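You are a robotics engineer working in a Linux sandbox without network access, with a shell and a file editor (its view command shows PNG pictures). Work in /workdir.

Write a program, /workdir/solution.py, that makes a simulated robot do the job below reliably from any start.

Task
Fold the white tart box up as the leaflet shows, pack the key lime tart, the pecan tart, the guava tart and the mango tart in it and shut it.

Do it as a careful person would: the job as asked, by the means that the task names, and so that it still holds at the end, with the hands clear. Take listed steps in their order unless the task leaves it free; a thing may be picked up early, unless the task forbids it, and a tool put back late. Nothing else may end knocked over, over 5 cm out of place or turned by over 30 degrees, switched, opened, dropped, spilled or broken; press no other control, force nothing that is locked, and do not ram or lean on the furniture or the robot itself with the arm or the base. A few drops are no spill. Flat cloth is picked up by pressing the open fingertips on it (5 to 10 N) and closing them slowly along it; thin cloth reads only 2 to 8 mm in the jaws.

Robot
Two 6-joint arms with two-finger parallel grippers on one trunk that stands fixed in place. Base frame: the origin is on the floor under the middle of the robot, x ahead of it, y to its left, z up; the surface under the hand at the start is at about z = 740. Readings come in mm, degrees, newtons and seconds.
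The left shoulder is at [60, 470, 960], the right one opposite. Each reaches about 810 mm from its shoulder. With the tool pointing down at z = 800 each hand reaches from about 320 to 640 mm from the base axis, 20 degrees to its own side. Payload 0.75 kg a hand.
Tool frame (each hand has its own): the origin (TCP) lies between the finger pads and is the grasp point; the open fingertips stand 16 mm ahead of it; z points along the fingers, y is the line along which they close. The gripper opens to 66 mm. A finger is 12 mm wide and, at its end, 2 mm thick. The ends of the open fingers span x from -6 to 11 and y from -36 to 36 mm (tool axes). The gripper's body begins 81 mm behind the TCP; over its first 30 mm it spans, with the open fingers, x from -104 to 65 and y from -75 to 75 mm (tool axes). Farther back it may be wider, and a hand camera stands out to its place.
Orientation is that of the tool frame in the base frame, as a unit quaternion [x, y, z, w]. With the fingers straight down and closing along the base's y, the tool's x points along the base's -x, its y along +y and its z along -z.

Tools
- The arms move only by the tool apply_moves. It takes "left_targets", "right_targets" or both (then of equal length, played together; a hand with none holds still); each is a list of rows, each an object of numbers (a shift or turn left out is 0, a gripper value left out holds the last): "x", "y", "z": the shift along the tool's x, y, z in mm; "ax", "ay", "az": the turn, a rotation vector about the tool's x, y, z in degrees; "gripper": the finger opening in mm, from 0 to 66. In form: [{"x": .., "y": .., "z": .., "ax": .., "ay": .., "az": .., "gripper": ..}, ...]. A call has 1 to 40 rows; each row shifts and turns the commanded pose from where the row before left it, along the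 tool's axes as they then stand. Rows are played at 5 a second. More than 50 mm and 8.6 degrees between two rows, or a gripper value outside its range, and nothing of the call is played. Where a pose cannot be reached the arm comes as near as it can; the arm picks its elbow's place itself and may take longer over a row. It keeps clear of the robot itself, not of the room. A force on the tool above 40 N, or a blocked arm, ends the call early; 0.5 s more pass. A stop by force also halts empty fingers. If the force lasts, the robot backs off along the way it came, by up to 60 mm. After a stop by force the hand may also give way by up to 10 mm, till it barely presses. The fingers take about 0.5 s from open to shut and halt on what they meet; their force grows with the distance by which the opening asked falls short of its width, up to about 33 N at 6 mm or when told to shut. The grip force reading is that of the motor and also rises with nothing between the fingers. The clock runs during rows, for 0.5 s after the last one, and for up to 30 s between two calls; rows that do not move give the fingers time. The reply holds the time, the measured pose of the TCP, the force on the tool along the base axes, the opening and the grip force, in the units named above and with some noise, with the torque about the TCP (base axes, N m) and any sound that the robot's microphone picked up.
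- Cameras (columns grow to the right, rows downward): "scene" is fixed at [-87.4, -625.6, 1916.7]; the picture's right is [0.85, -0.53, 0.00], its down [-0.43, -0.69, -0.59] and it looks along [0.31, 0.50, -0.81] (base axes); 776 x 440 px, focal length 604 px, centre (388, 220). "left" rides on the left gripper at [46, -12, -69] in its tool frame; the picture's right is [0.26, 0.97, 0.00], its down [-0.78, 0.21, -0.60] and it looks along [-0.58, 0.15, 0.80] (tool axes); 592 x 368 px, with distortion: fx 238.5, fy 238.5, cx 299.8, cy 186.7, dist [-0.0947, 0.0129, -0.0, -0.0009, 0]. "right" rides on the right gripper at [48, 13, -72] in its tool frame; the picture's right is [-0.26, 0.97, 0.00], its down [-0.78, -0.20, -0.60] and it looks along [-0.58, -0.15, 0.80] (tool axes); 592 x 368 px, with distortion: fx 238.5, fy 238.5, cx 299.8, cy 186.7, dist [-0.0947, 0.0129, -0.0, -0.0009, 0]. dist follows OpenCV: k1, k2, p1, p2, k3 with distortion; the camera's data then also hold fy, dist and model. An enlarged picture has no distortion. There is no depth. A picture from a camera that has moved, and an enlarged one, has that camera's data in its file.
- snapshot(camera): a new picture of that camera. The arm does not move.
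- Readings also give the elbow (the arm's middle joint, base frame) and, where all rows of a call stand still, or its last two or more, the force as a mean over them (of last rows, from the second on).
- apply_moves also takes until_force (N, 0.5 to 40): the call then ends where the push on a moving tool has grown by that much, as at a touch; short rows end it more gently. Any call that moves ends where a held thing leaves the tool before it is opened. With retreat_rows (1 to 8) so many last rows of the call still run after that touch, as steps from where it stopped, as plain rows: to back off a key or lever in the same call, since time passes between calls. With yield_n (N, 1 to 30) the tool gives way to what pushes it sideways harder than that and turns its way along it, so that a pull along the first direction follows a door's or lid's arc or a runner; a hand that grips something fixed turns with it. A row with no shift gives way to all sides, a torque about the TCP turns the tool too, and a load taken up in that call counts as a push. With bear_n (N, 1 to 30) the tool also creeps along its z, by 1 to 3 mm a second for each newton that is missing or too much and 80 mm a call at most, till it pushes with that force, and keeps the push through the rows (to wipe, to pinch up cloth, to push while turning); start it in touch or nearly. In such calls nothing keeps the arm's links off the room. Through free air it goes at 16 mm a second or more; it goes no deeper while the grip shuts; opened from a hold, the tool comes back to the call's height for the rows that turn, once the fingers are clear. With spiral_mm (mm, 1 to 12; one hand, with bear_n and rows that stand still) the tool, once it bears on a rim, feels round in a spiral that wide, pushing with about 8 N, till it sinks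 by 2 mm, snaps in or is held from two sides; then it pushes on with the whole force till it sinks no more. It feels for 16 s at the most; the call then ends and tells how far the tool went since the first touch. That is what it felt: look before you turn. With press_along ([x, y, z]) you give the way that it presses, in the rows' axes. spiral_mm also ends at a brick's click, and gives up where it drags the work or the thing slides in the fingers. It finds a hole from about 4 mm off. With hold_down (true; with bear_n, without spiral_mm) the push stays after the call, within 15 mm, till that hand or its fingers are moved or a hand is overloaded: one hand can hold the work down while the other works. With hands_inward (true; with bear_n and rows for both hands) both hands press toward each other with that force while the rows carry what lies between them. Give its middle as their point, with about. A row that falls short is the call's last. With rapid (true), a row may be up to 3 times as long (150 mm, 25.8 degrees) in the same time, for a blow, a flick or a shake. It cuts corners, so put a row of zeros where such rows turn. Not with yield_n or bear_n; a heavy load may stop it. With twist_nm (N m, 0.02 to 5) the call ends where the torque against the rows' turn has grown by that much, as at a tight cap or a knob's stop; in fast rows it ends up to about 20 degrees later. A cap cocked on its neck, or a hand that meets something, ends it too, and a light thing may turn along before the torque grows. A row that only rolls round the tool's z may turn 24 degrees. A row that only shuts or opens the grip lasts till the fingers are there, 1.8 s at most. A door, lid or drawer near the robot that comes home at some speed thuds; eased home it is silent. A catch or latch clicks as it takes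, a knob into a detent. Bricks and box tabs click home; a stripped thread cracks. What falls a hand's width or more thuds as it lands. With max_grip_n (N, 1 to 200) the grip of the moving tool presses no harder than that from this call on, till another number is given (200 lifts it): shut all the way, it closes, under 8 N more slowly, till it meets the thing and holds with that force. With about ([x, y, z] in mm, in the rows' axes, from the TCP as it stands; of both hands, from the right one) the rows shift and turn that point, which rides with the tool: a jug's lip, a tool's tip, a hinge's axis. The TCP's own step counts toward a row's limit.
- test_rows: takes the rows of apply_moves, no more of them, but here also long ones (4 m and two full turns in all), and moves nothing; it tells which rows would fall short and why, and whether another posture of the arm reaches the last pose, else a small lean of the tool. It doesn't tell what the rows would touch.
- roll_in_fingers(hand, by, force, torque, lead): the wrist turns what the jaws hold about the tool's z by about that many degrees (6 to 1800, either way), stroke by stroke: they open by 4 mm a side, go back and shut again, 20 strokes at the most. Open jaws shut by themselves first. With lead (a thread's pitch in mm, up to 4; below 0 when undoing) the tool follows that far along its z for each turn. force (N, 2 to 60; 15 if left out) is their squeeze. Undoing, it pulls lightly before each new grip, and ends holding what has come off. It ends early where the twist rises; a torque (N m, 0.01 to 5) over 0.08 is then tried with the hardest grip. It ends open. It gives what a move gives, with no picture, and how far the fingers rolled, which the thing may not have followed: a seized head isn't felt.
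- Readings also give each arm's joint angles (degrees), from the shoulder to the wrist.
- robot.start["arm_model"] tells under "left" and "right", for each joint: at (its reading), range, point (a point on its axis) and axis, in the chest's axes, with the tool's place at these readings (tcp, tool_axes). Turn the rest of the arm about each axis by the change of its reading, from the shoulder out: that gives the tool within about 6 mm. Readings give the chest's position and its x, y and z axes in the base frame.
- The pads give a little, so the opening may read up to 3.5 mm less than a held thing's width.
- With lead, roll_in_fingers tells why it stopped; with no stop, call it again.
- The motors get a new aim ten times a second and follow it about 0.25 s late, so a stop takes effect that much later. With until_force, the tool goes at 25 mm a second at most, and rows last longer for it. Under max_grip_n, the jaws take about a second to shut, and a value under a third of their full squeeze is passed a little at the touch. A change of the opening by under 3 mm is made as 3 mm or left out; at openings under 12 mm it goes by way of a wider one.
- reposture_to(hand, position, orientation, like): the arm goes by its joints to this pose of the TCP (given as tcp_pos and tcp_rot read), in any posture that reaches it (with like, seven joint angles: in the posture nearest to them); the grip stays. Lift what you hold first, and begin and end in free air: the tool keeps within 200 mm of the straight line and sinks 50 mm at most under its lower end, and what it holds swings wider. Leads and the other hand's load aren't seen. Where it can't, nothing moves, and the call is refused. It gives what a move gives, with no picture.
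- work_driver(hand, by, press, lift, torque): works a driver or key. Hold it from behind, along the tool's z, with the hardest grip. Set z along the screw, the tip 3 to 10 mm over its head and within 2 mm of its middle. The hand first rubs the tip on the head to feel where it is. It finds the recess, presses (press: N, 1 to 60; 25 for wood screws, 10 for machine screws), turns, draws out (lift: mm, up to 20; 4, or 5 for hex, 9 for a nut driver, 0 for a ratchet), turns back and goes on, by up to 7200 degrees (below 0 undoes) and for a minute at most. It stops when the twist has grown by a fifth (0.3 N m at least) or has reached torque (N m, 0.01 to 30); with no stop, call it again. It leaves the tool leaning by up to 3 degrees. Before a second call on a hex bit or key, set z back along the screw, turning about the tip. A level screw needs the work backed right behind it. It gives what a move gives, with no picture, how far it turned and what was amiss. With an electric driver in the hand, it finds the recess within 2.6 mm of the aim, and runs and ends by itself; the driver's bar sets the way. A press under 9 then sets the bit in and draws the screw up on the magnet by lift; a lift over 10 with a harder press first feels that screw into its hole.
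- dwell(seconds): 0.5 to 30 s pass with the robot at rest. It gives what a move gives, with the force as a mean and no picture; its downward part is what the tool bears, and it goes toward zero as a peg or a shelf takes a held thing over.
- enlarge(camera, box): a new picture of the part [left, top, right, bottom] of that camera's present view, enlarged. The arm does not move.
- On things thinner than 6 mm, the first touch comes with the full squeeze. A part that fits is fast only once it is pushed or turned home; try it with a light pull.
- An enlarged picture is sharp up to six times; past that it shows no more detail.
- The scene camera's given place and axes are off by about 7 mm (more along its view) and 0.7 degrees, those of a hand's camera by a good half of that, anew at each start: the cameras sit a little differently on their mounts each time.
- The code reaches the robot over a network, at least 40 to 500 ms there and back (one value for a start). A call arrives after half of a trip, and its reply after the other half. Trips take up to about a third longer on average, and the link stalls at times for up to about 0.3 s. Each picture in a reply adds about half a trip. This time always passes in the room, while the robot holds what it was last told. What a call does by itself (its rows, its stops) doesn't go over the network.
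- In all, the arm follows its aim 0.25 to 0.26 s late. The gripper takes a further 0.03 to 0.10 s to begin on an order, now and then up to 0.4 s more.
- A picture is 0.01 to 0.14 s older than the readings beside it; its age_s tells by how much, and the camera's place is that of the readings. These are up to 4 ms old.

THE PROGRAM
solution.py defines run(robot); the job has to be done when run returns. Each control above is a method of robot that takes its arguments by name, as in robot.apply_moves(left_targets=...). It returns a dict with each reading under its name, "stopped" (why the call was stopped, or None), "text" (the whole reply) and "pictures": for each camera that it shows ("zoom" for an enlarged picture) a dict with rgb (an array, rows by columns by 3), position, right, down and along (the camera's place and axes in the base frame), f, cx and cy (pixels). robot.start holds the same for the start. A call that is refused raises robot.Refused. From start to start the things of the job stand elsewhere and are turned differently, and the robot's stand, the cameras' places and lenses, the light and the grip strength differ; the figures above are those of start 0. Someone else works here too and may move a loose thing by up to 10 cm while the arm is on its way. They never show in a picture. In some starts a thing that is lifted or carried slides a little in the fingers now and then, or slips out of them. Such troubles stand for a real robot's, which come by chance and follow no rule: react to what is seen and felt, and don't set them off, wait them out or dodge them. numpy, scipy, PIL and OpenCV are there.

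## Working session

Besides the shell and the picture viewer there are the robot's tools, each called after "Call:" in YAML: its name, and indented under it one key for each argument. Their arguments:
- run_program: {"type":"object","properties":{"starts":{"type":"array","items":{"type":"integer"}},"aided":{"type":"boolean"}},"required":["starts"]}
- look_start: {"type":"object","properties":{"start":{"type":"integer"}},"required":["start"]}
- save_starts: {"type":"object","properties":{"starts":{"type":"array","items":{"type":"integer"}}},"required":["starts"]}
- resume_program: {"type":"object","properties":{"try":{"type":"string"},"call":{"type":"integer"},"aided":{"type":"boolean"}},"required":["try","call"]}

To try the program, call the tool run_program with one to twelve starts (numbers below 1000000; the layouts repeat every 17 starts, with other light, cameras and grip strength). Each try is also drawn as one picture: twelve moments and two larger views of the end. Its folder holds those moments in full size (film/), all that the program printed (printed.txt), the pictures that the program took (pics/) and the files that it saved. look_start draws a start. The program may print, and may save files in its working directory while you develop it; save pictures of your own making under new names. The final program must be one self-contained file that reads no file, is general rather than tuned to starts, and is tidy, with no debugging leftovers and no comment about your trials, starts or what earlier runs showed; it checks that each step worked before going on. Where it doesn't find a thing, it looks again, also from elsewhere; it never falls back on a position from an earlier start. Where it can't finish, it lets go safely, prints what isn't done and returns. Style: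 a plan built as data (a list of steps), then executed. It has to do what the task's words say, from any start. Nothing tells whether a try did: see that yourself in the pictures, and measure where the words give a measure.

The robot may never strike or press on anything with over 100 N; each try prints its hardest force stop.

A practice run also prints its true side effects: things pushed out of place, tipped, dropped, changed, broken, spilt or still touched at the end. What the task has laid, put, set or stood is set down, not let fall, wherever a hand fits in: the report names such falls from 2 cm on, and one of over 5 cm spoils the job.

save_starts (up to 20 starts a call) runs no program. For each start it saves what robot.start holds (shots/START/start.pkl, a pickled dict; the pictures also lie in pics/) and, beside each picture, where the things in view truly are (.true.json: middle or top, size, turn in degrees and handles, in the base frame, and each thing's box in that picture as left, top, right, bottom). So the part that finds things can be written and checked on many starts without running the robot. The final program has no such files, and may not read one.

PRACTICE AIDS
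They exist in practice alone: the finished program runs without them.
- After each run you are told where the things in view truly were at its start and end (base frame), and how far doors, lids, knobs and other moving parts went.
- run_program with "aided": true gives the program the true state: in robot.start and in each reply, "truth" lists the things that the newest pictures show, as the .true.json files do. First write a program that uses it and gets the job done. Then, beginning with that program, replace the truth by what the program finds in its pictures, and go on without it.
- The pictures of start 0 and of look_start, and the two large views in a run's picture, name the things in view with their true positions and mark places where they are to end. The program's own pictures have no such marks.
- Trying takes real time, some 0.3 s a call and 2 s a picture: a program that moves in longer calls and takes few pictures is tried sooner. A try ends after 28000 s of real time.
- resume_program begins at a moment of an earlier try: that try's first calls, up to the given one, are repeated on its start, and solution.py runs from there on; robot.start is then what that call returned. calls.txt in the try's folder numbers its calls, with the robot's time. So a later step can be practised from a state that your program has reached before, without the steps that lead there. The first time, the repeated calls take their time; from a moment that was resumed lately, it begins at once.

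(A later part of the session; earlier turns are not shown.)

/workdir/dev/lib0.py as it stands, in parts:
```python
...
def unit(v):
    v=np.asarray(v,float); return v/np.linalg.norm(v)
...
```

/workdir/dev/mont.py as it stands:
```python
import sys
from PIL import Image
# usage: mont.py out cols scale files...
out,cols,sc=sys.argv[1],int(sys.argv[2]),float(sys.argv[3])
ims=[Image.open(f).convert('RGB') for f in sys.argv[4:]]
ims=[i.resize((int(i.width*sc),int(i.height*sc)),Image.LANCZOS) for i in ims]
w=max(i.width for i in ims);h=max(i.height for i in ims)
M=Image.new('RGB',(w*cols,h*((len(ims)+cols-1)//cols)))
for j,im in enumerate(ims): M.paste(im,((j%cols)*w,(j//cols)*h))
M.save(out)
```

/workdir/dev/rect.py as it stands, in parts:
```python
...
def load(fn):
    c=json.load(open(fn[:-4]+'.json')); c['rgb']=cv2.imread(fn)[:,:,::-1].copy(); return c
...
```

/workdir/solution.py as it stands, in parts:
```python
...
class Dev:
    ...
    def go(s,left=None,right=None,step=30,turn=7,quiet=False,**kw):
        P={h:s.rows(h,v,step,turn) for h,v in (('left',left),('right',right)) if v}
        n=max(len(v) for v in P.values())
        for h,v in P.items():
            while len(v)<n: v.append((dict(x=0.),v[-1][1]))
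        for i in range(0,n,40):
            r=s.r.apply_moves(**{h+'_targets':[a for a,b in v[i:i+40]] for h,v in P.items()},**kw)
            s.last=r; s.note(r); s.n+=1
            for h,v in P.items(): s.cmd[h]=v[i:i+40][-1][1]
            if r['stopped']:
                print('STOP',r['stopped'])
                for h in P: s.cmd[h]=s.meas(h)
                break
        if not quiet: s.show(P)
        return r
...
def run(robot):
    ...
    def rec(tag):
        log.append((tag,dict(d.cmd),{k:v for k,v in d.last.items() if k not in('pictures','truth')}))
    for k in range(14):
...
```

View /tmp/a.png

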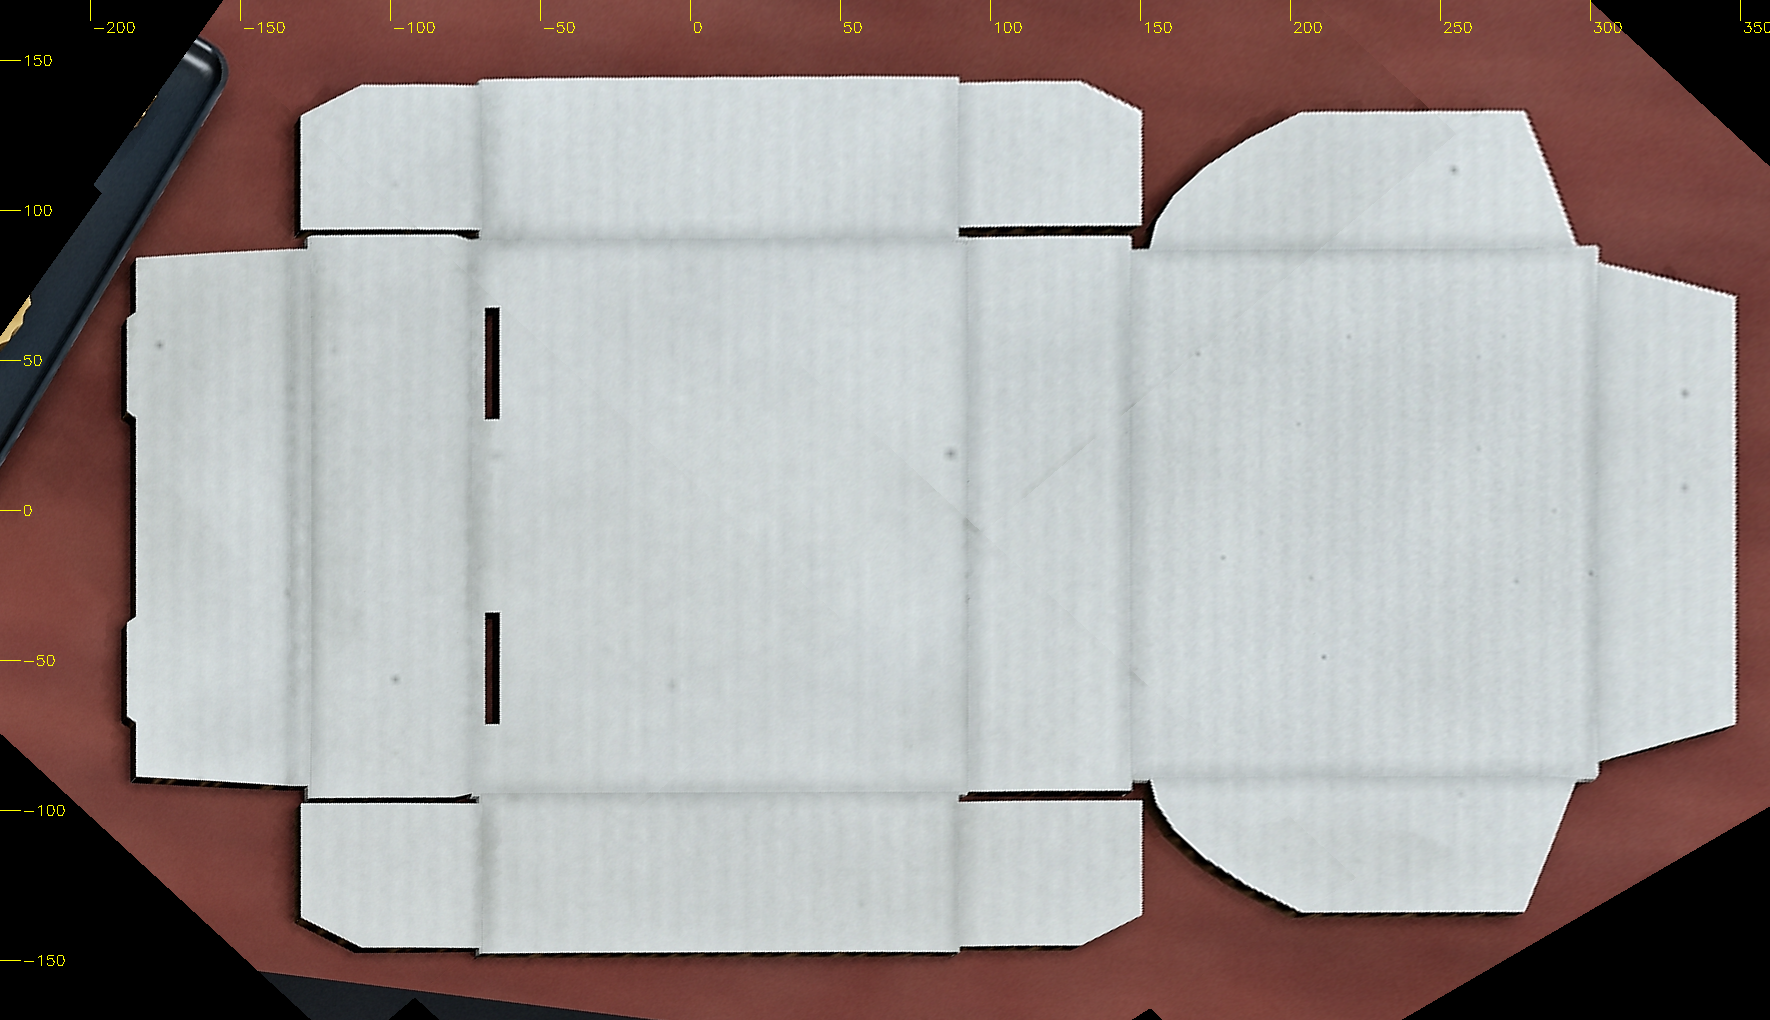

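```bash
cd /workdir; python3 - <<'E'
import sys; sys.path.insert(0,'dev')
from rect import *
def ray(i,u,v):
    c=json.load(open(f'shots/{i}/pics/000_scene.json'))
    return np.array(c['position']),unit(np.array(c['along'])+np.array(c['right'])*(u-c['cx'])/c['f']+np.array(c['down'])*(v-c['cy'])/c['f'])
def tri(*obs):
    A=np.zeros((3,3));b=np.zeros(3)
    for o in obs:
        p,d=ray(*o); M=np.eye(3)-np.outer(d,d); A+=M;b+=M@p
    return np.linalg.solve(A,b)
def atz(o,z):
    p,d=ray(*o); return p+d*(z-p[2])/d[2]
print('plate front-left top',tri((14,415,345),(15,303,346),(16,448,339),(10,262,72)))
print('front-left bottom',tri((14,415,363),(15,305,370),(16,448,351)))
print('back-left top',tri((14,603,408),(15,501,440),(16,708,424),(0,70,170),(9,73,222),(10,100,106)))
# leaflet bottom corners on the table
L={0:((410,113),(509,207)),1:((214,226),(351,113)),2:((218,281),(335,175)),3:((228,321),(335,188)),4:((168,289),(272,192)),6:((92,312),(313,216)),7:((192,322),(307,166)),8:((237,285),(328,179)),10:((436,113),(533,222)),11:((217,344),(310,187)),12:((179,339),(333,215)),13:((293,158),(447,222)),14:((235,290),(322,198)),15:((237,309),(307,217)),16:((277,234),(357,159))}
for i,(a,b) in L.items():
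    T={t['name']:t for t in json.load(open(f'shots/{i}/pics/000_scene.true.json'))['things']}
    print(i,atz((i,*a),740)[:2],atz((i,*b),740)[:2],T['white tart box']['centre'][:2],T['white tart box']['yaw'])
print('leaflet top corners 13', [atz((13,330,24),z) for z in (900,950,1000)])
for o in [(14,62,388),(14,314,104),(0,413,8),(0,743,306),(9,639,260),(15,27,333),(16,0,405),(16,511,114),(8,505,142),(2,500,129)]: print(o,atz(o,740))
E
```

```text
plate front-left top [181.3 600.8 840.7]
front-left bottom [170.6 612.9 794.9]
back-left top [-245.2  581.8  836.2]
0 [612.3 375.4] [638.2 -25.5] [299.0, 94.0] -17.0
1 [632.5 245.3] [ 600.3 -213.1] [334.0, 127.0] -12.0
2 [650.  305.1] [ 563.2 -116.2] [295.0, 148.0] 10.0
3 [579.  255.5] [ 494.1 -157.7] [311.0, 51.0] 20.0
4 [657.  437.9] [741.8  60.3] [425.0, 145.0] -8.0
6 [595.9 479.1] [638.5  75.6] [417.0, 76.0] 1.0
7 [607.5 552.4] [621.5 139.1] [312.0, 229.0] 13.0
8 [686.4 227.3] [ 656.8 -170.1] [410.0, 143.0] -167.0
10 [610.8 389. ] [674.3 -47.2] [302.0, 131.0] -21.0
11 [563.3 406.8] [ 517.6 -124.5] [301.0, 155.0] -10.0
12 [663.2 492.3] [601.7  61.3] [319.0, 135.0] 11.0
13 [708.8 456.8] [672.7  30.9] [410.0, 72.0] -7.0
14 [702.4 553.4] [654.5 132.9] [502.0, 264.0] 3.0
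15 [487.7 528.8] [618.1 110.1] [333.0, 292.0] -155.0
16 [661.4 447.5] [596.7 105.3] [417.0, 365.0] 17.0
leaflet top corners 13 [array([1199. ,  749.1,  900. ]), array([1041.6,  613.5,  950. ]), array([ 884.2,  478. , 1000. ])]
(14, 62, 388) [913. 957. 740.]
(14, 314, 104) [ 922.8 -333.8  740. ]
(0, 413, 8) [884.8 772.2 740. ]
(0, 743, 306) [ 899.4 -509.4  740. ]
(9, 639, 260) [ 906.  -545.7  740. ]
(15, 27, 333) [847.1 886.8 740. ]
(16, 0, 405) [915.3 993.3 740. ]
(16, 511, 114) [ 209.1 -306.   740. ]
(8, 505, 142) [ 224.1 -501.9  740. ]
(2, 500, 129) [ 170.5 -492.2  740. ]
```

```bash
cd /workdir; cat > dev/core.py <<'E'
import numpy as np, cv2
from scipy.spatial.transform import Rotation
from scipy.optimize import least_squares

SIDES = ('left', 'right')
X, Y, Z = np.eye(3)
MIRROR = np.diag([1., -1, 1])
DOWN = np.diag([-1., 1, -1])
TIP = 16.


def unit(v):
    v = np.asarray(v, float)
    return v / np.linalg.norm(v)


def rot(axis, deg):
    k = unit(axis)
    c, s = np.cos(np.radians(deg)), np.sin(np.radians(deg))
    return c * np.eye(3) + s * np.array([[0, -k[2], k[1]], [k[2], 0, -k[0]], [-k[1], k[0], 0]]) + (1 - c) * np.outer(k, k)


def rotvec(R):
    return np.degrees(Rotation.from_matrix(R).as_rotvec())


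def turn(v):
    return Rotation.from_rotvec(np.radians(v)).as_matrix()


def frame(z, y):
    z = unit(z)
    y = unit(np.asarray(y, float) - z * (z @ y))
    return np.column_stack([np.cross(y, z), y, z])


SHOULDER = np.array([60., -470, 960])
UPPER, FORE, WRIST = np.array([60., 0, 300]), 300., 199.8
LIMITS = np.array([[-175, 175], [-104, 70], [2, 178], [-175, 175], [-105, 126], [-175, 175]], float)
STRAIGHT = np.array([[0, 0, 1.], [0, 1, 0], [-1, 0, 0]])


def links(side, q):
    """Tool pose, joint axes and points on them; the left arm is the mirror image of the right."""
    R1 = rot(Z, q[0])
    elbow = SHOULDER + R1 @ rot(Y, q[1]) @ UPPER
    R3 = R1 @ rot(Y, q[1] + q[2] - 90)
    wrist = elbow + R3[:, 0] * FORE
    R4 = R3 @ rot(X, q[3])
    R6 = R4 @ rot(Y, q[4]) @ rot(X, q[5])
    p, R = wrist + R6[:, 0] * WRIST, R6 @ STRAIGHT
    axes = np.array([Z, R1[:, 1], R1[:, 1], R3[:, 0], R4[:, 1], R6[:, 0]])
    points = np.array([SHOULDER, SHOULDER, elbow, wrist, wrist, wrist])
    if side == 'left':
        return MIRROR @ p, MIRROR @ R @ MIRROR, -axes @ MIRROR, points @ MIRROR
    return p, R, axes, points


def forward(side, q):
    return links(side, q)[:2]


def inverse(side, p, R, near=None):
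    if side == 'left':
        p, R = MIRROR @ p, MIRROR @ R @ MIRROR
    R6 = R @ STRAIGHT.T
    w = p - R6[:, 0] * WRIST - SHOULDER
    d, upper = np.linalg.norm(w), np.linalg.norm(UPPER)
    if d > upper + FORE - 1 or d < 100:
        return None
    rise = np.degrees(np.arcsin(w[2] / d))
    a = np.degrees(np.arccos((upper ** 2 + d * d - FORE ** 2) / (2 * upper * d)))
    b = np.degrees(np.arccos((FORE ** 2 + d * d - upper ** 2) / (2 * FORE * d)))
    q1 = np.degrees(np.arctan2(w[1], w[0]))
    q2 = 90 - rise - a - np.degrees(np.arctan2(UPPER[0], UPPER[2]))
    M = (rot(Z, q1) @ rot(Y, b - rise)).T @ R6
    q = np.r_[q1, q2, b - rise + 90 - q2, np.degrees([np.arctan2(M[1, 0], -M[2, 0]), np.arccos(np.clip(M[0, 0], -1, 1)),
                                                      np.arctan2(M[0, 1], M[0, 2])])]
    if near is None:
        return q
    both = [near + (v - near + 180) % 360 - 180 for v in (q, q + [0, 0, 0, 180, -2 * q[4], 180])]
    return min(both, key=lambda v: np.abs(v - near).sum())


def weight_torque(side, q):
    p, R, axes, points = links(side, q)
    masses = ((1, 0.8, (points[1] + points[2]) / 2), (3, 0.9, (points[2] + points[3]) / 2), (5, 1.0, points[3] + R[:, 2] * 80))
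    torque = np.zeros(6)
    for last, mass, centre in masses:
        torque[:last + 1] += np.einsum('ij,ij->i', axes, np.cross(centre - points, -Z * mass * 9.81e-3))[:last + 1]
    return torque


SAG = np.array([0, -0.125, -0.05, 0, 0, 0])
FRICTION = np.array([0.16, 1.05, 0.38, 0.13, 0.14, 0.17])


def lead(side, q, way):
    """How far the joints' command has to lie ahead of q, against weight and friction."""
    g = weight_torque(side, q)
    friction = FRICTION.copy()
    friction[1] += 0.07 * (g[1] - 7.3)
    return SAG * g + friction * way


class Unreachable(Exception):
    pass


class Arm:
    """One arm: keeps track of its commanded pose and turns paths of the fingertips into rows."""

    def __init__(self, side, reading):
        self.side = side
        self.read(reading)
        self.q = self.q_read.copy()
        self.way = np.array([0, 0.35, 0, 0, 0, 0])
        self.aim = (forward(side, self.q + lead(side, self.q, self.way))[0], self.R_read)
        self.aim = forward(side, self.q + lead(side, self.q, self.way))
        self.grip = self.width

    def read(self, reading):
        s = self.side
        q = np.array(reading[s + '_joint angles'], float)[[0, 1, 3, 4, 5, 6]]
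        self.R_read = Rotation.from_quat(reading[s + '_tcp_rot']).as_matrix()
        self.p_read = np.array(reading[s + '_tcp_pos'], float)
        fine = inverse(s, self.p_read, self.R_read, q)
        self.q_read = fine if fine is not None and np.abs(fine - q).max() < 0.6 else q
        self.width = reading[s + '_width']
        self.force = np.array(reading.get(s + '_mean force', reading[s + '_force']), float)

    def tip(self, q):
        p, R = forward(self.side, q)
        return p + TIP * R[:, 2], R

    def joints(self, tip, R, near):
        q = inverse(self.side, tip - TIP * R[:, 2], R, near)
        if q is None or np.any(q < LIMITS[:, 0] + 2) or np.any(q > LIMITS[:, 1] - 2):
            raise Unreachable(f'{self.side} hand cannot reach {np.round(tip)} {q}')
        return q

    def rows(self, path):
        """path: one (tip, R, grip) a row. Gives (row, state) pairs."""
        q, way, (p, R), out = self.q, self.way, self.aim, []
        for tip, Q, grip in path:
            new = self.joints(tip, Q, q)
            way = np.clip(way + (new - q) / 0.06, -1, 1)
            q = new
            p1, R1 = forward(self.side, q + lead(self.side, q, way))
            row = dict(zip(('x', 'y', 'z', 'ax', 'ay', 'az'), map(float, np.r_[R.T @ (p1 - p), rotvec(R.T @ R1)])))
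            if grip is not None:
                row['gripper'] = float(grip)
            p, R = p1, R1
            out.append((row, (q, way, (p, R))))
        return out

    def learn(self, gain):
        """After a move through free air, put the miss down to the tracked command."""
        now = inverse(self.side, *self.aim, self.q)
        if now is not None:
            self.aim = forward(self.side, now + gain * (self.q_read - self.q))
E
cat > dev/devrig.py <<'E'
import pickle, os, time
np.set_printoptions(precision=1, suppress=True, linewidth=170)
class Rig:
    def __init__(s,robot,resume=None):
        s.robot=robot; s.T={}; s.n=0; s.states={}
        s.arm={h:Arm(h,robot.start) for h in SIDES} if resume is None else None
        if resume:
            import glob
            st=pickle.load(open(glob.glob(f'/workdir/runs/{resume[0]}_*/states.pkl')[0],'rb'))
            s.states={k:v for k,v in st.items() if k<=resume[1]}
            s.n=resume[1]; a,s.T=pickle.loads(st[s.n]); s.arm={}
            for h in SIDES: s.arm[h]=Arm.__new__(Arm); s.arm[h].__dict__.update(a[h])
        s.take(robot.start,0)
    def take(s,r,n=1):
        s.n+=n; s.last=r
        for t in r.get('truth',[]) or []:
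            t=dict(t,n=s.n); s.T[t['name'].replace('white tart box ','')]=t
        if 'left_tcp_pos' in r:
            for a in s.arm.values(): a.read(r)
        s.keep(); return r
    def keep(s):
        s.states[s.n]=pickle.dumps(({h:a.__dict__ for h,a in s.arm.items()},s.T)); pickle.dump(s.states,open('states.pkl','wb'))
    def call(s,name,**kw): return s.take(getattr(s.robot,name)(**kw))
    def dense(s,h,way,step,spin):
        a=s.arm[h]; p,R=a.tip(a.q); out=[]
        for w in way:
            q=p if w[0] is None else np.array(w[0],float); Q=R if len(w)<2 or w[1] is None else w[1]; g=w[2] if len(w)>2 else None
            v=rotvec(R.T@Q); n=max(1,int(np.ceil(max(np.linalg.norm(q-p)/step,np.linalg.norm(v)/spin)-1e-6)))
            out+=[(p+(q-p)*k/n,R@turn(v*k/n),g) for k in range(1,n+1)]; p,R=q,Q
        return out
    def go(s,left=None,right=None,step=25,spin=5,free=False,quiet=False,**kw):
        P={h:s.dense(h,v,step,spin) for h,v in (('left',left),('right',right)) if v}
        n=max(map(len,P.values()))
        P={h:s.arm[h].rows(v+[v[-1]]*(n-len(v))) for h,v in P.items()}
        for i in range(0,n,40):
            r=s.call('apply_moves',**{h+'_targets':[a for a,b in v[i:i+40]] for h,v in P.items()},**kw)
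            for h,v in P.items(): a=s.arm[h]; a.q,a.way,a.aim=v[i:i+40][-1][1]
            if r['stopped']:
                print('STOP',r['stopped'])
                for h in P: a=s.arm[h]; a.q=a.q_read.copy(); a.aim=(a.p_read,a.R_read)
                break
            extra=[l for l in r['text'].split('\n') if not l.startswith(('left_','right_','time','chest','left joints','right joints'))]
            if extra: print('TEXT',extra)
        if not quiet: s.show(P)
        if free:
            for h in P: s.arm[h].learn(0.6)
        s.keep(); return r
    def show(s,hs=SIDES):
        o=f"#{s.n} t={s.last.get('time')}"
        for h in hs:
            a=s.arm[h]; p,R=a.tip(a.q_read); c,C=a.tip(a.q)
            o+=f" {h[0].upper()} {s.tobox(p)} e={p-c} F={a.force} w={a.width}"
        print(o); ang=s.angles()
        if ang: print('      ',ang)
    def angles(s):
        b=s.T.get('white tart box'); o=f"box {b['centre']} {b['yaw']} tilt {b['tilt']} " if b else ''
        return o+' '.join(f"{''.join(w[0] for w in k.split()) if k!='lid' else k}={t['now']:.0f}" for k,t in s.T.items() if 'now' in t and t['n']==s.n and abs(t['now'])>0.6)
    def boxpose(s):
        if 'inside' not in s.T: return np.zeros(3),np.eye(3)
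        t=s.T['inside']; return np.array(t['top'])-[0,0,3],rot(Z,t['yaw'])
    def tobox(s,p):
        o,R=s.boxpose(); return R.T@(p-o)
    def B(s,*p):
        o,R=s.boxpose(); return o+R@np.array(p,float)
    def tool(s,lean,y):
        """lean: (x,y) of the direction in which the fingers point, in degrees from straight down; y: closing direction; box axes"""
        o,R=s.boxpose(); a=np.hypot(*lean)
        z=np.r_[np.array(lean)/max(a,1e-9)*np.sin(np.radians(a)),-np.cos(np.radians(a))]
        return R@frame(z,np.array(y,float))
    def zoom(s,p,half=110,camera='scene'):
        c=s.cam; d=np.array(p)-c['position']; z=d@c['along']; u=c['cx']+c['f']*(d@c['right'])/z; v=c['cy']+c['f']*(d@c['down'])/z; w=half*c['f']/z
        return s.call('enlarge',camera='scene',box=[int(max(0,u-w)),int(max(0,v-w*.57)),int(min(776,u+w)),int(min(440,v+w*.57))])
def rig(robot,start,resume=None):
    d=Rig(robot,resume); d.cam=pickle.load(open(f'/workdir/shots/{start}/start.pkl','rb'))['pictures']['scene']; return d
E
cat > dev/mk.sh <<'E'
#!/bin/bash
# mk.sh: experiment from stdin
cd /workdir; cat dev/core.py dev/devrig.py - > solution.py; python3 -m py_compile solution.py
E
cat > dev/last.sh <<'E'
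#!/bin/bash
cd /workdir; d=$(ls -d runs/* | tail -1); echo $d; [ -n "$3" ] && cat $d/printed.txt | cut -c1-260
f=$(ls $d/pics/*.png | grep -v /000_ | tail -${1:-6}); [ -n "$f" ] && python3 dev/mont.py /tmp/a.png ${4:-2} ${2:-0.7} $f; echo $f | sed "s#$d/pics/##g"
E
chmod +x dev/*.sh; dev/mk.sh <<'E'
def run(robot):
    d=rig(robot,13); B=d.B
    RL=d.tool((5,-25),(0,1,0)); RR=d.tool((15,20),(1,0,0))
    d.go(left=[(B(0,60,150),RL,0),(B(0,40,30),RL,0)],right=[(B(-60,-100,200),RR,66),(B(-125,-45,60),RR)],free=True)
    d.go(left=[(B(0,40,12),RL,0)],free=True,step=10)
    d.call('snapshot',camera='right')
    for z in (6,3,0,-3,-6,-9): d.go(left=[(B(0,40,z),RL)],step=5)
    d.zoom(B(-60,0,30),150)
E
```

```text
(no output)
```

Call:
run_program:
  starts: [13]
  aided: true

```text
start 13: the program crashed; ended at 0 s after 0 calls; force stops 0; side effects: none; picture: runs/006_start13/film.png
truly, at the start (base frame, mm): white tart box middle [410.0, 72.0, 741.0], turned -7.0 degrees; key lime tart middle [544.0, -239.0, 754.0], turned 113.0 degrees; white tart box inside top [410.0, 74.0, 743.0], turned -7.0 degrees; pecan tart middle [511.0, -164.0, 754.0], turned 138.0 degrees; guava tart middle [469.0, -272.0, 754.0], turned 163.0 degrees; mango tart middle [436.0, -196.0, 754.0], turned -172.0 degrees; small baking tin middle [490.0, -218.0, 744.0], turned 113.0 degrees; white tart box left side middle [292.0, 87.0, 741.0], turned to 0.0 degrees (shut 90.0, open 0.0); white tart box left front ear middle [279.0, -20.0, 741.0], turned to -0.0 degrees (shut 90.0, open 0.0); white tart box left back ear middle [306.0, 194.0, 741.0], turned to 0.0 degrees (shut 90.0, open 0.0); white tart box inner wall middle [389.0, -94.0, 741.0], turned to -0.0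 degrees (shut 90.0, open 0.0); white tart box front wall middle [396.0, -35.0, 741.0], turned to -0.0 degrees (shut 90.0, open 0.0); white tart box wall top middle [392.0, -65.0, 741.0], turned to -0.0 degrees (shut 90.0, open 0.0); white tart box back wall middle [423.0, 180.0, 741.0], turned to -0.0 degrees (shut 90.0, open 0.0); white tart box left lid wing middle [330.0, 299.0, 741.0], turned to 0.0 degrees (shut 90.0, open 0.0); white tart box right front ear middle [513.0, -49.0, 741.0], turned to -0.0 degrees (shut 90.0, open 0.0)
truly, at the end (base frame, mm): white tart box middle [410.0, 72.0, 741.0], turned -7.0 degrees; key lime tart middle [544.0, -239.0, 754.0], turned 113.0 degrees; white tart box inside top [410.0, 74.0, 743.0], turned -7.0 degrees; pecan tart middle [511.0, -164.0, 754.0], turned 138.0 degrees; guava tart middle [469.0, -272.0, 754.0], turned 163.0 degrees; mango tart middle [436.0, -196.0, 754.0], turned -172.0 degrees; small baking tin middle [490.0, -218.0, 744.0], turned 113.0 degrees; white tart box left side middle [292.0, 87.0, 741.0], turned to 0.0 degrees (shut 90.0, open 0.0); white tart box left front ear middle [279.0, -20.0, 741.0], turned to -0.0 degrees (shut 90.0, open 0.0); white tart box left back ear middle [306.0, 194.0, 741.0], turned to 0.0 degrees (shut 90.0, open 0.0); white tart box inner wall middle [389.0, -94.0, 741.0], turned to -0.0 degrees (shut 90.0, open 0.0); white tart box front wall middle [396.0, -35.0, 741.0], turned to -0.0 degrees (shut 90.0, open 0.0); white tart box wall top middle [392.0, -65.0, 741.0], turned to -0.0 degrees (shut 90.0, open 0.0); white tart box back wall middle [423.0, 180.0, 741.0], turned to -0.0 degrees (shut 90.0, open 0.0); white tart box left lid wing middle [330.0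, 299.0, 741.0], turned to 0.0 degrees (shut 90.0, open 0.0); white tart box right front ear middle [513.0, -49.0, 741.0], turned to -0.0 degrees (shut 90.0, open 0.0)
truly, parts that move: white tart box left side turns from 90 (shut) to 0 (open) degrees: 0 at the start, 0 to 0 on the way, 0 at the end; white tart box left front ear turns from 90 (shut) to 0 (open) degrees: -0 at the start, -0 to -0 on the way, -0 at the end; white tart box left back ear turns from 90 (shut) to 0 (open) degrees: 0 at the start, 0 to 0 on the way, 0 at the end; white tart box inner wall turns from 90 (shut) to 0 (open) degrees: -0 at the start, -0 to -0 on the way, -0 at the end; white tart box front wall turns from 90 (shut) to 0 (open) degrees: -0 at the start, -0 to -0 on the way, -0 at the end; white tart box wall top turns from 90 (shut) to 0 (open) degrees: -0 at the start, -0 to -0 on the way, -0 at the end; white tart box back wall turns from 90 (shut) to 0 (open) degrees: -0 at the start, -0 to -0 on the way, -0 at the end; white tart box left lid wing turns from 90 (shut) to 0 (open) degrees: 0 at the start, 0 to 0 on the way, 0 at the end
Traceback (most recent call last):
  File "solution.py", line 239, in run
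    d.go(left=[(B(0,60,150),RL,0),(B(0,40,30),RL,0)],right=[(B(-60,-100,200),RR,66),(B(-125,-45,60),RR)],free=True)
    ~~~~^^^^^^^^^^^^^^^^^^^^^^^^^^^^^^^^^^^^^^^^^^^^^^^^^^^^^^^^^^^^^^^^^^^^^^^^^^^^^^^^^^^^^^^^^^^^^^^^^^^^^^^^^^^
  File "solution.py", line 195, in go
    P={h:s.arm[h].rows(v+[v[-1]]*(n-len(v))) for h,v in P.items()}
         ~~~~~~~~~~~~~^^^^^^^^^^^^^^^^^^^^^^
  File "solution.py", line 146, in rows
    new = self.joints(tip, Q, q)
  File "solution.py", line 139, in joints
    raise Unreachable(f'{self.side} hand cannot reach {np.round(tip)} {q}')
<run_path>.Unreachable: right hand cannot reach [305.  18. 860.] [ 66.7  28.2  89.8 -13.5  39.3 175.1]
```

```bash
cd /workdir; dev/last.sh 6 0.9 p
```

```text
runs/006_start13
Traceback (most recent call last):
  File "solution.py", line 239, in run
    d.go(left=[(B(0,60,150),RL,0),(B(0,40,30),RL,0)],right=[(B(-60,-100,200),RR,66),(B(-125,-45,60),RR)],free=True)
    ~~~~^^^^^^^^^^^^^^^^^^^^^^^^^^^^^^^^^^^^^^^^^^^^^^^^^^^^^^^^^^^^^^^^^^^^^^^^^^^^^^^^^^^^^^^^^^^^^^^^^^^^^^^^^^^
  File "solution.py", line 195, in go
    P={h:s.arm[h].rows(v+[v[-1]]*(n-len(v))) for h,v in P.items()}
         ~~~~~~~~~~~~~^^^^^^^^^^^^^^^^^^^^^^
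  File "solution.py", line 146, in rows
    new = self.joints(tip, Q, q)
  File "solution.py", line 139, in joints
    raise Unreachable(f'{self.side} hand cannot reach {np.round(tip)} {q}')
<run_path>.Unreachable: right hand cannot reach [305.  18. 860.] [ 66.7  28.2  89.8 -13.5  39.3 175.1]
```

View /tmp/a.png

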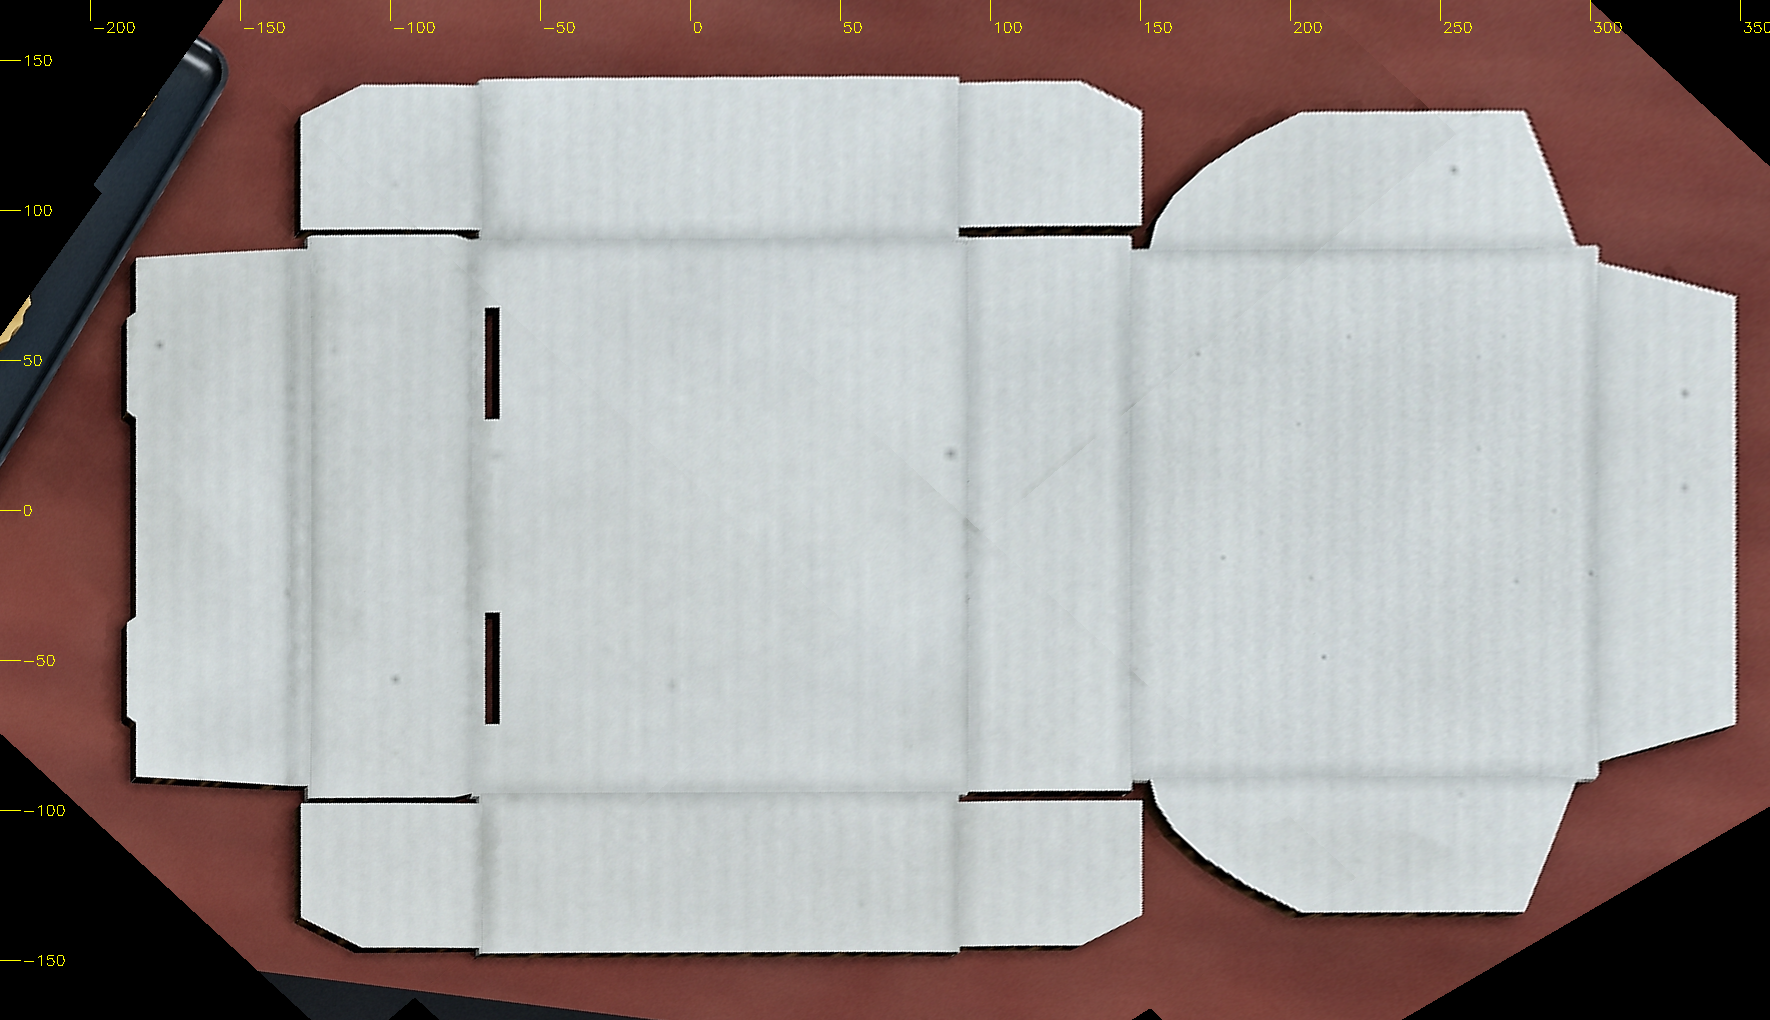

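```bash
cd /workdir; cat > dev/mock.py <<'E'
import sys,pickle,json,os,re,runpy,glob
import numpy as np
os.makedirs('/tmp/mock',exist_ok=True); os.chdir('/tmp/mock')
src=open('/workdir/solution.py').read()
G=runpy.run_path('/workdir/solution.py')
m=re.search(r'rig\(robot,(\d+)(?:,\((\S+),(\d+)\))?\)',src.split('def run')[-1]); st=int(m.group(1))
class Mock:
    class Refused(Exception): pass
    def __init__(s):
        s.start=pickle.load(open(f'/workdir/shots/{st}/start.pkl','rb')); T={}
        for c in ('scene','left','right'):
            for t in json.load(open(f'/workdir/shots/{st}/pics/000_{c}.true.json'))['things']: T[t['name']]=t
        s.start['truth']=list(T.values()); s.arm={h:G['Arm'](h,s.start) for h in G['SIDES']}; s.t=0
        if m.group(2):
            a,T=pickle.loads(pickle.load(open(glob.glob(f'/workdir/runs/{eval(m.group(2))}_*/states.pkl')[0],'rb'))[int(m.group(3))])
            for h in s.arm: s.arm[h].__dict__.update(a[h])
            s.start=s.reply()
    def reply(s):
        r=dict(stopped=None,text='',time=round(s.t,1),pictures={})
        for h,a in s.arm.items():
            p,R=G['forward'](h,a.q); r[h+'_tcp_pos']=p; r[h+'_tcp_rot']=G['Rotation'].from_matrix(R).as_quat(); r[h+'_joint angles']=np.insert(a.q,2,0); r[h+'_width']=a.grip; r[h+'_force']=[0,0,0]
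        return r
    def apply_moves(s,left_targets=None,right_targets=None,**kw):
        for h,rows in (('left',left_targets),('right',right_targets)):
            a=s.arm[h]
            for r in rows or []:
                d=np.array([r.get(k,0) for k in 'xyz']); v=np.array([r.get(k,0) for k in('ax','ay','az')])
                assert np.linalg.norm(d)<=50 and np.linalg.norm(v)<=8.6,(h,d,v)
                a.aim=(a.aim[0]+a.aim[1]@d,a.aim[1]@G['turn'](v)); a.grip=r.get('gripper',a.grip)
                c=G['inverse'](h,*a.aim,a.q); assert c is not None,(h,'aim out of reach',a.aim[0])
                a.q=np.clip(a.q,c-G['lead'](h,c,np.ones(6)),c-G['lead'](h,c,-np.ones(6)))
        s.t+=0.2*len(left_targets or right_targets)+0.8
        return s.reply()
    def __getattr__(s,n): return lambda **kw: s.reply()
import io,contextlib
b=io.StringIO(); R=Mock()
with contextlib.redirect_stdout(b if len(sys.argv)<2 else sys.stdout): G['run'](R)
print('mock ok',round(R.t),'s')
E
cat > dev/mk.sh <<'E'
#!/bin/bash
cd /workdir; cat > dev/exp.py; cat dev/core.py $(ls dev/vision.py 2>/dev/null) dev/devrig.py dev/exp.py > solution.py; python3 dev/mock.py $1 2>&1 | tail -${2:-4}
E
sed -i 's#^cd /workdir; d=#rm -f /tmp/a.png; cd /workdir; d=#' dev/last.sh
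dev/mk.sh <<'E'
def run(robot):
    d=rig(robot,13); B=d.B
    RL=d.tool((5,-25),(0,1,0)); RR=d.tool((15,20),(-1,0,0))
    d.go(left=[(B(0,60,150),RL,0),(B(0,40,30),RL,0)],right=[(B(-60,-100,200),RR,66),(B(-125,-45,60),RR)],free=True)
    d.go(left=[(B(0,40,12),RL,0)],free=True,step=10)
    d.call('snapshot',camera='right')
    for z in (6,3,0,-3,-6,-9): d.go(left=[(B(0,40,z),RL)],step=5)
    d.zoom(B(-60,0,30),150)
E
```

```text
mock ok 13 s
```

Call:
run_program:
  starts: [13]
  aided: true

```text
start 13: the program ran to its end; ended at 15 s after 10 calls; force stops 0; side effects: tart box is still touched; picture: runs/007_start13/film.png
truly, at the start (base frame, mm): white tart box middle [410.0, 72.0, 741.0], turned -7.0 degrees; key lime tart middle [544.0, -239.0, 754.0], turned 113.0 degrees; white tart box inside top [410.0, 74.0, 743.0], turned -7.0 degrees; pecan tart middle [511.0, -164.0, 754.0], turned 138.0 degrees; guava tart middle [469.0, -272.0, 754.0], turned 163.0 degrees; mango tart middle [436.0, -196.0, 754.0], turned -172.0 degrees; small baking tin middle [490.0, -218.0, 744.0], turned 113.0 degrees; white tart box left side middle [292.0, 87.0, 741.0], turned to 0.0 degrees (shut 90.0, open 0.0); white tart box left front ear middle [279.0, -20.0, 741.0], turned to -0.0 degrees (shut 90.0, open 0.0); white tart box left back ear middle [306.0, 194.0, 741.0], turned to 0.0 degrees (shut 90.0, open 0.0); white tart box inner wall middle [389.0, -94.0, 741.0], turned to -0.0 degrees (shut 90.0, open 0.0); white tart box front wall middle [396.0, -35.0, 741.0], turned to -0.0 degrees (shut 90.0, open 0.0); white tart box wall top middle [392.0, -65.0, 741.0], turned to -0.0 degrees (shut 90.0, open 0.0); white tart box back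 wall middle [423.0, 180.0, 741.0], turned to -0.0 degrees (shut 90.0, open 0.0); white tart box left lid wing middle [330.0, 299.0, 741.0], turned to 0.0 degrees (shut 90.0, open 0.0); white tart box right front ear middle [513.0, -49.0, 741.0], turned to -0.0 degrees (shut 90.0, open 0.0)
truly, at the end (base frame, mm): white tart box middle [414.0, 68.0, 741.0], turned -7.0 degrees; white tart box inside top [414.0, 69.0, 743.0], turned -7.0 degrees; pecan tart middle [512.0, -166.0, 754.0], turned 138.0 degrees; mango tart middle [437.0, -198.0, 754.0], turned -172.0 degrees; white tart box back wall middle [428.0, 175.0, 742.0], turned to 0.0 degrees (shut 90.0, open 0.0); white tart box left side middle [297.0, 83.0, 742.0], turned to 0.0 degrees (shut 90.0, open 0.0); white tart box left front ear middle [283.0, -24.0, 742.0], turned to 0.0 degrees (shut 90.0, open 0.0); white tart box right side middle [531.0, 53.0, 742.0], turned to 0.0 degrees (shut 90.0, open 0.0); white tart box right back ear middle [545.0, 159.0, 742.0], turned to 0.0 degrees (shut 90.0, open 0.0); white tart box left back ear middle [311.0, 189.0, 742.0], turned to 0.0 degrees (shut 90.0, open 0.0); white tart box front wall middle [400.0, -40.0, 742.0], turned to 0.0 degrees (shut 90.0, open 0.0); white tart box lid middle [441.0, 277.0, 742.0], turned to -0.0 degrees (shut 90.0, open 0.0); white tart box wall top middle [396.0, -69.0, 742.0], turned to 0.0 degrees (shut 90.0, open 0.0); white tart box inner wall middle [393.0, -98.0, 742.0], turned to 0.0 degrees (shut 90.0, open 0.0); white tart box right lid wing middle [548.0, 267.0, 742.0], turned to 0.0 degrees (shut 90.0, open 0.0); white tart box right front ear middle [517.0, -54.0, 742.0], turned to 0.0 degrees (shut 90.0, open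 0.0)
truly, parts that move: white tart box left side turns from 90 (shut) to 0 (open) degrees: 0 at the start, 0 to 0 on the way, 0 at the end; white tart box left front ear turns from 90 (shut) to 0 (open) degrees: -0 at the start, -0 to -0 on the way, 0 at the end; white tart box left back ear turns from 90 (shut) to 0 (open) degrees: 0 at the start, 0 to 0 on the way, 0 at the end; white tart box inner wall turns from 90 (shut) to 0 (open) degrees: -0 at the start, -0 to -0 on the way, 0 at the end; white tart box front wall turns from 90 (shut) to 0 (open) degrees: -0 at the start, -0 to -0 on the way, 0 at the end; white tart box wall top turns from 90 (shut) to 0 (open) degrees: -0 at the start, -0 to -0 on the way, 0 at the end; white tart box back wall turns from 90 (shut) to 0 (open) degrees: -0 at the start, -0 to -0 on the way, 0 at the end; white tart box left lid wing turns from 90 (shut) to 0 (open) degrees: 0 at the start, 0 to 0 on the way, 0 at the end
#1 t=5.5 L [-1.7 38.4 31.1] e=[-1.9 -1.4  1.1] F=[-4.2  3.2  1.9] w=0.0 R [-123.2  -46.7   59.3] e=[ 1.6 -1.9 -0.7] F=[-2.6 -8.3  1.8] w=65.9
       box [410.0, 72.0, 741.0] -7.0 tilt 0 
#2 t=6.8 L [-1.3 38.9 13. ] e=[-1.4 -0.9  1. ] F=[-4.5  3.6  3.7] w=0.0
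       box [410.0, 72.0, 741.0] -7.0 tilt 0 
#4 t=8.7 L [ 0.9 37.9  6.1] e=[ 0.6 -2.2  0.1] F=[-2.3  2.3  2.5] w=0.0
       box [410.0, 72.0, 741.0] -7.0 tilt 0 
#5 t=9.8 L [ 0.3 39.5  3.2] e=[ 0.3 -0.6  0.2] F=[-5.9  4.4  4.7] w=0.0
       box [410.0, 72.0, 741.0] -7.0 tilt 0 
#6 t=10.9 L [ 1.1 39.5  2.6] e=[ 1.  -1.6  2.6] F=[-4.8  4.7  8.9] w=0.0
       box [410.0, 72.0, 741.0] -7.0 tilt 0 
#7 t=12.0 L [ 0.8 38.8  2.5] e=[ 1.7 -1.3  5.5] F=[-7.4  7.1 11.6] w=0.0
       box [410.0, 71.0, 741.0] -7.0 tilt 0 
#8 t=13.1 L [ 1.  39.4  2.4] e=[ 1.9 -2.7  8.4] F=[-9.   8.2 15.3] w=0.0
       box [412.0, 70.0, 741.0] -7.0 tilt 0 
#9 t=14.2 L [ 1.9 38.3  2.4] e=[ 3.7 -2.9 11.4] F=[-9.7 10.1 18.2] w=0.0
       box [414.0, 68.0, 741.0] -7.0 tilt 0
```

```bash
cd /workdir; dev/last.sh 6 0.9
```

```text
runs/007_start13
004_right.png 012_zoom.png
```

View /tmp/a.png

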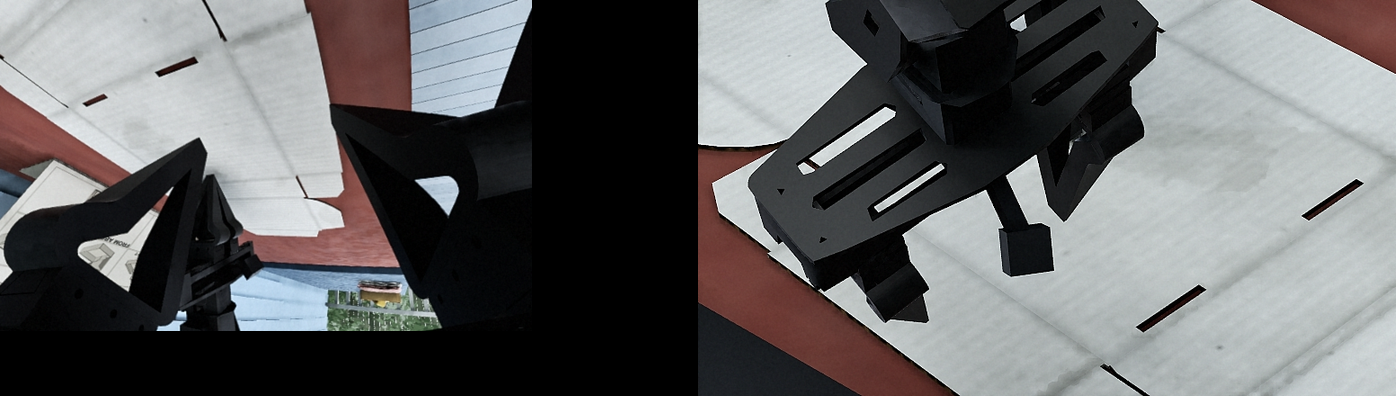

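```bash
cd /workdir; dev/mk.sh <<'E'
def run(robot):
    d=rig(robot,13); log=[]
    def rec(k):
        r=d.call('dwell',seconds=0.6)
        log.append((k,{h:(a.aim,a.q_read,a.q,a.force,r[h+'_moment']) for h,a in d.arm.items()}))
    for k,(lean,y,pl,pr) in enumerate([((0,0),(0,1,0),(380,560),(330,-400)),((25,-25),(1,0,0),(560,560),(480,-420)),((-10,-35),(0,1,0),(420,540),(350,-400)),((35,0),(1,0,0),(620,600),(580,-450))]):
        z=np.r_[np.sin(np.radians(lean)),0]; z[2]=-np.sqrt(1-z@z)
        RL=frame(z,np.array(y,float)); RR=MIRROR@RL@MIRROR
        P=lambda z:dict(left=[((*pl,740+z),RL,0)],right=[((*pr,740+z),RR,0)])
        d.go(**P(120),quiet=True,free=True); d.go(**P(30),quiet=True,free=True); d.go(**P(12),quiet=True,free=True,step=8)
        for z in (0,-4,-8,-12,-16,-20):
            d.go(**P(z),quiet=True,step=4); rec(k)
        d.go(**P(120),quiet=True,free=True)
    pickle.dump(log,open('log.pkl','wb'))
E
```

```text
  File "/workdir/solution.py", line 240, in rec
    log.append((k,{h:(a.aim,a.q_read,a.q,a.force,r[h+'_moment']) for h,a in d.arm.items()}))
                                                 ~^^^^^^^^^^^^^
KeyError: 'left_moment'
```

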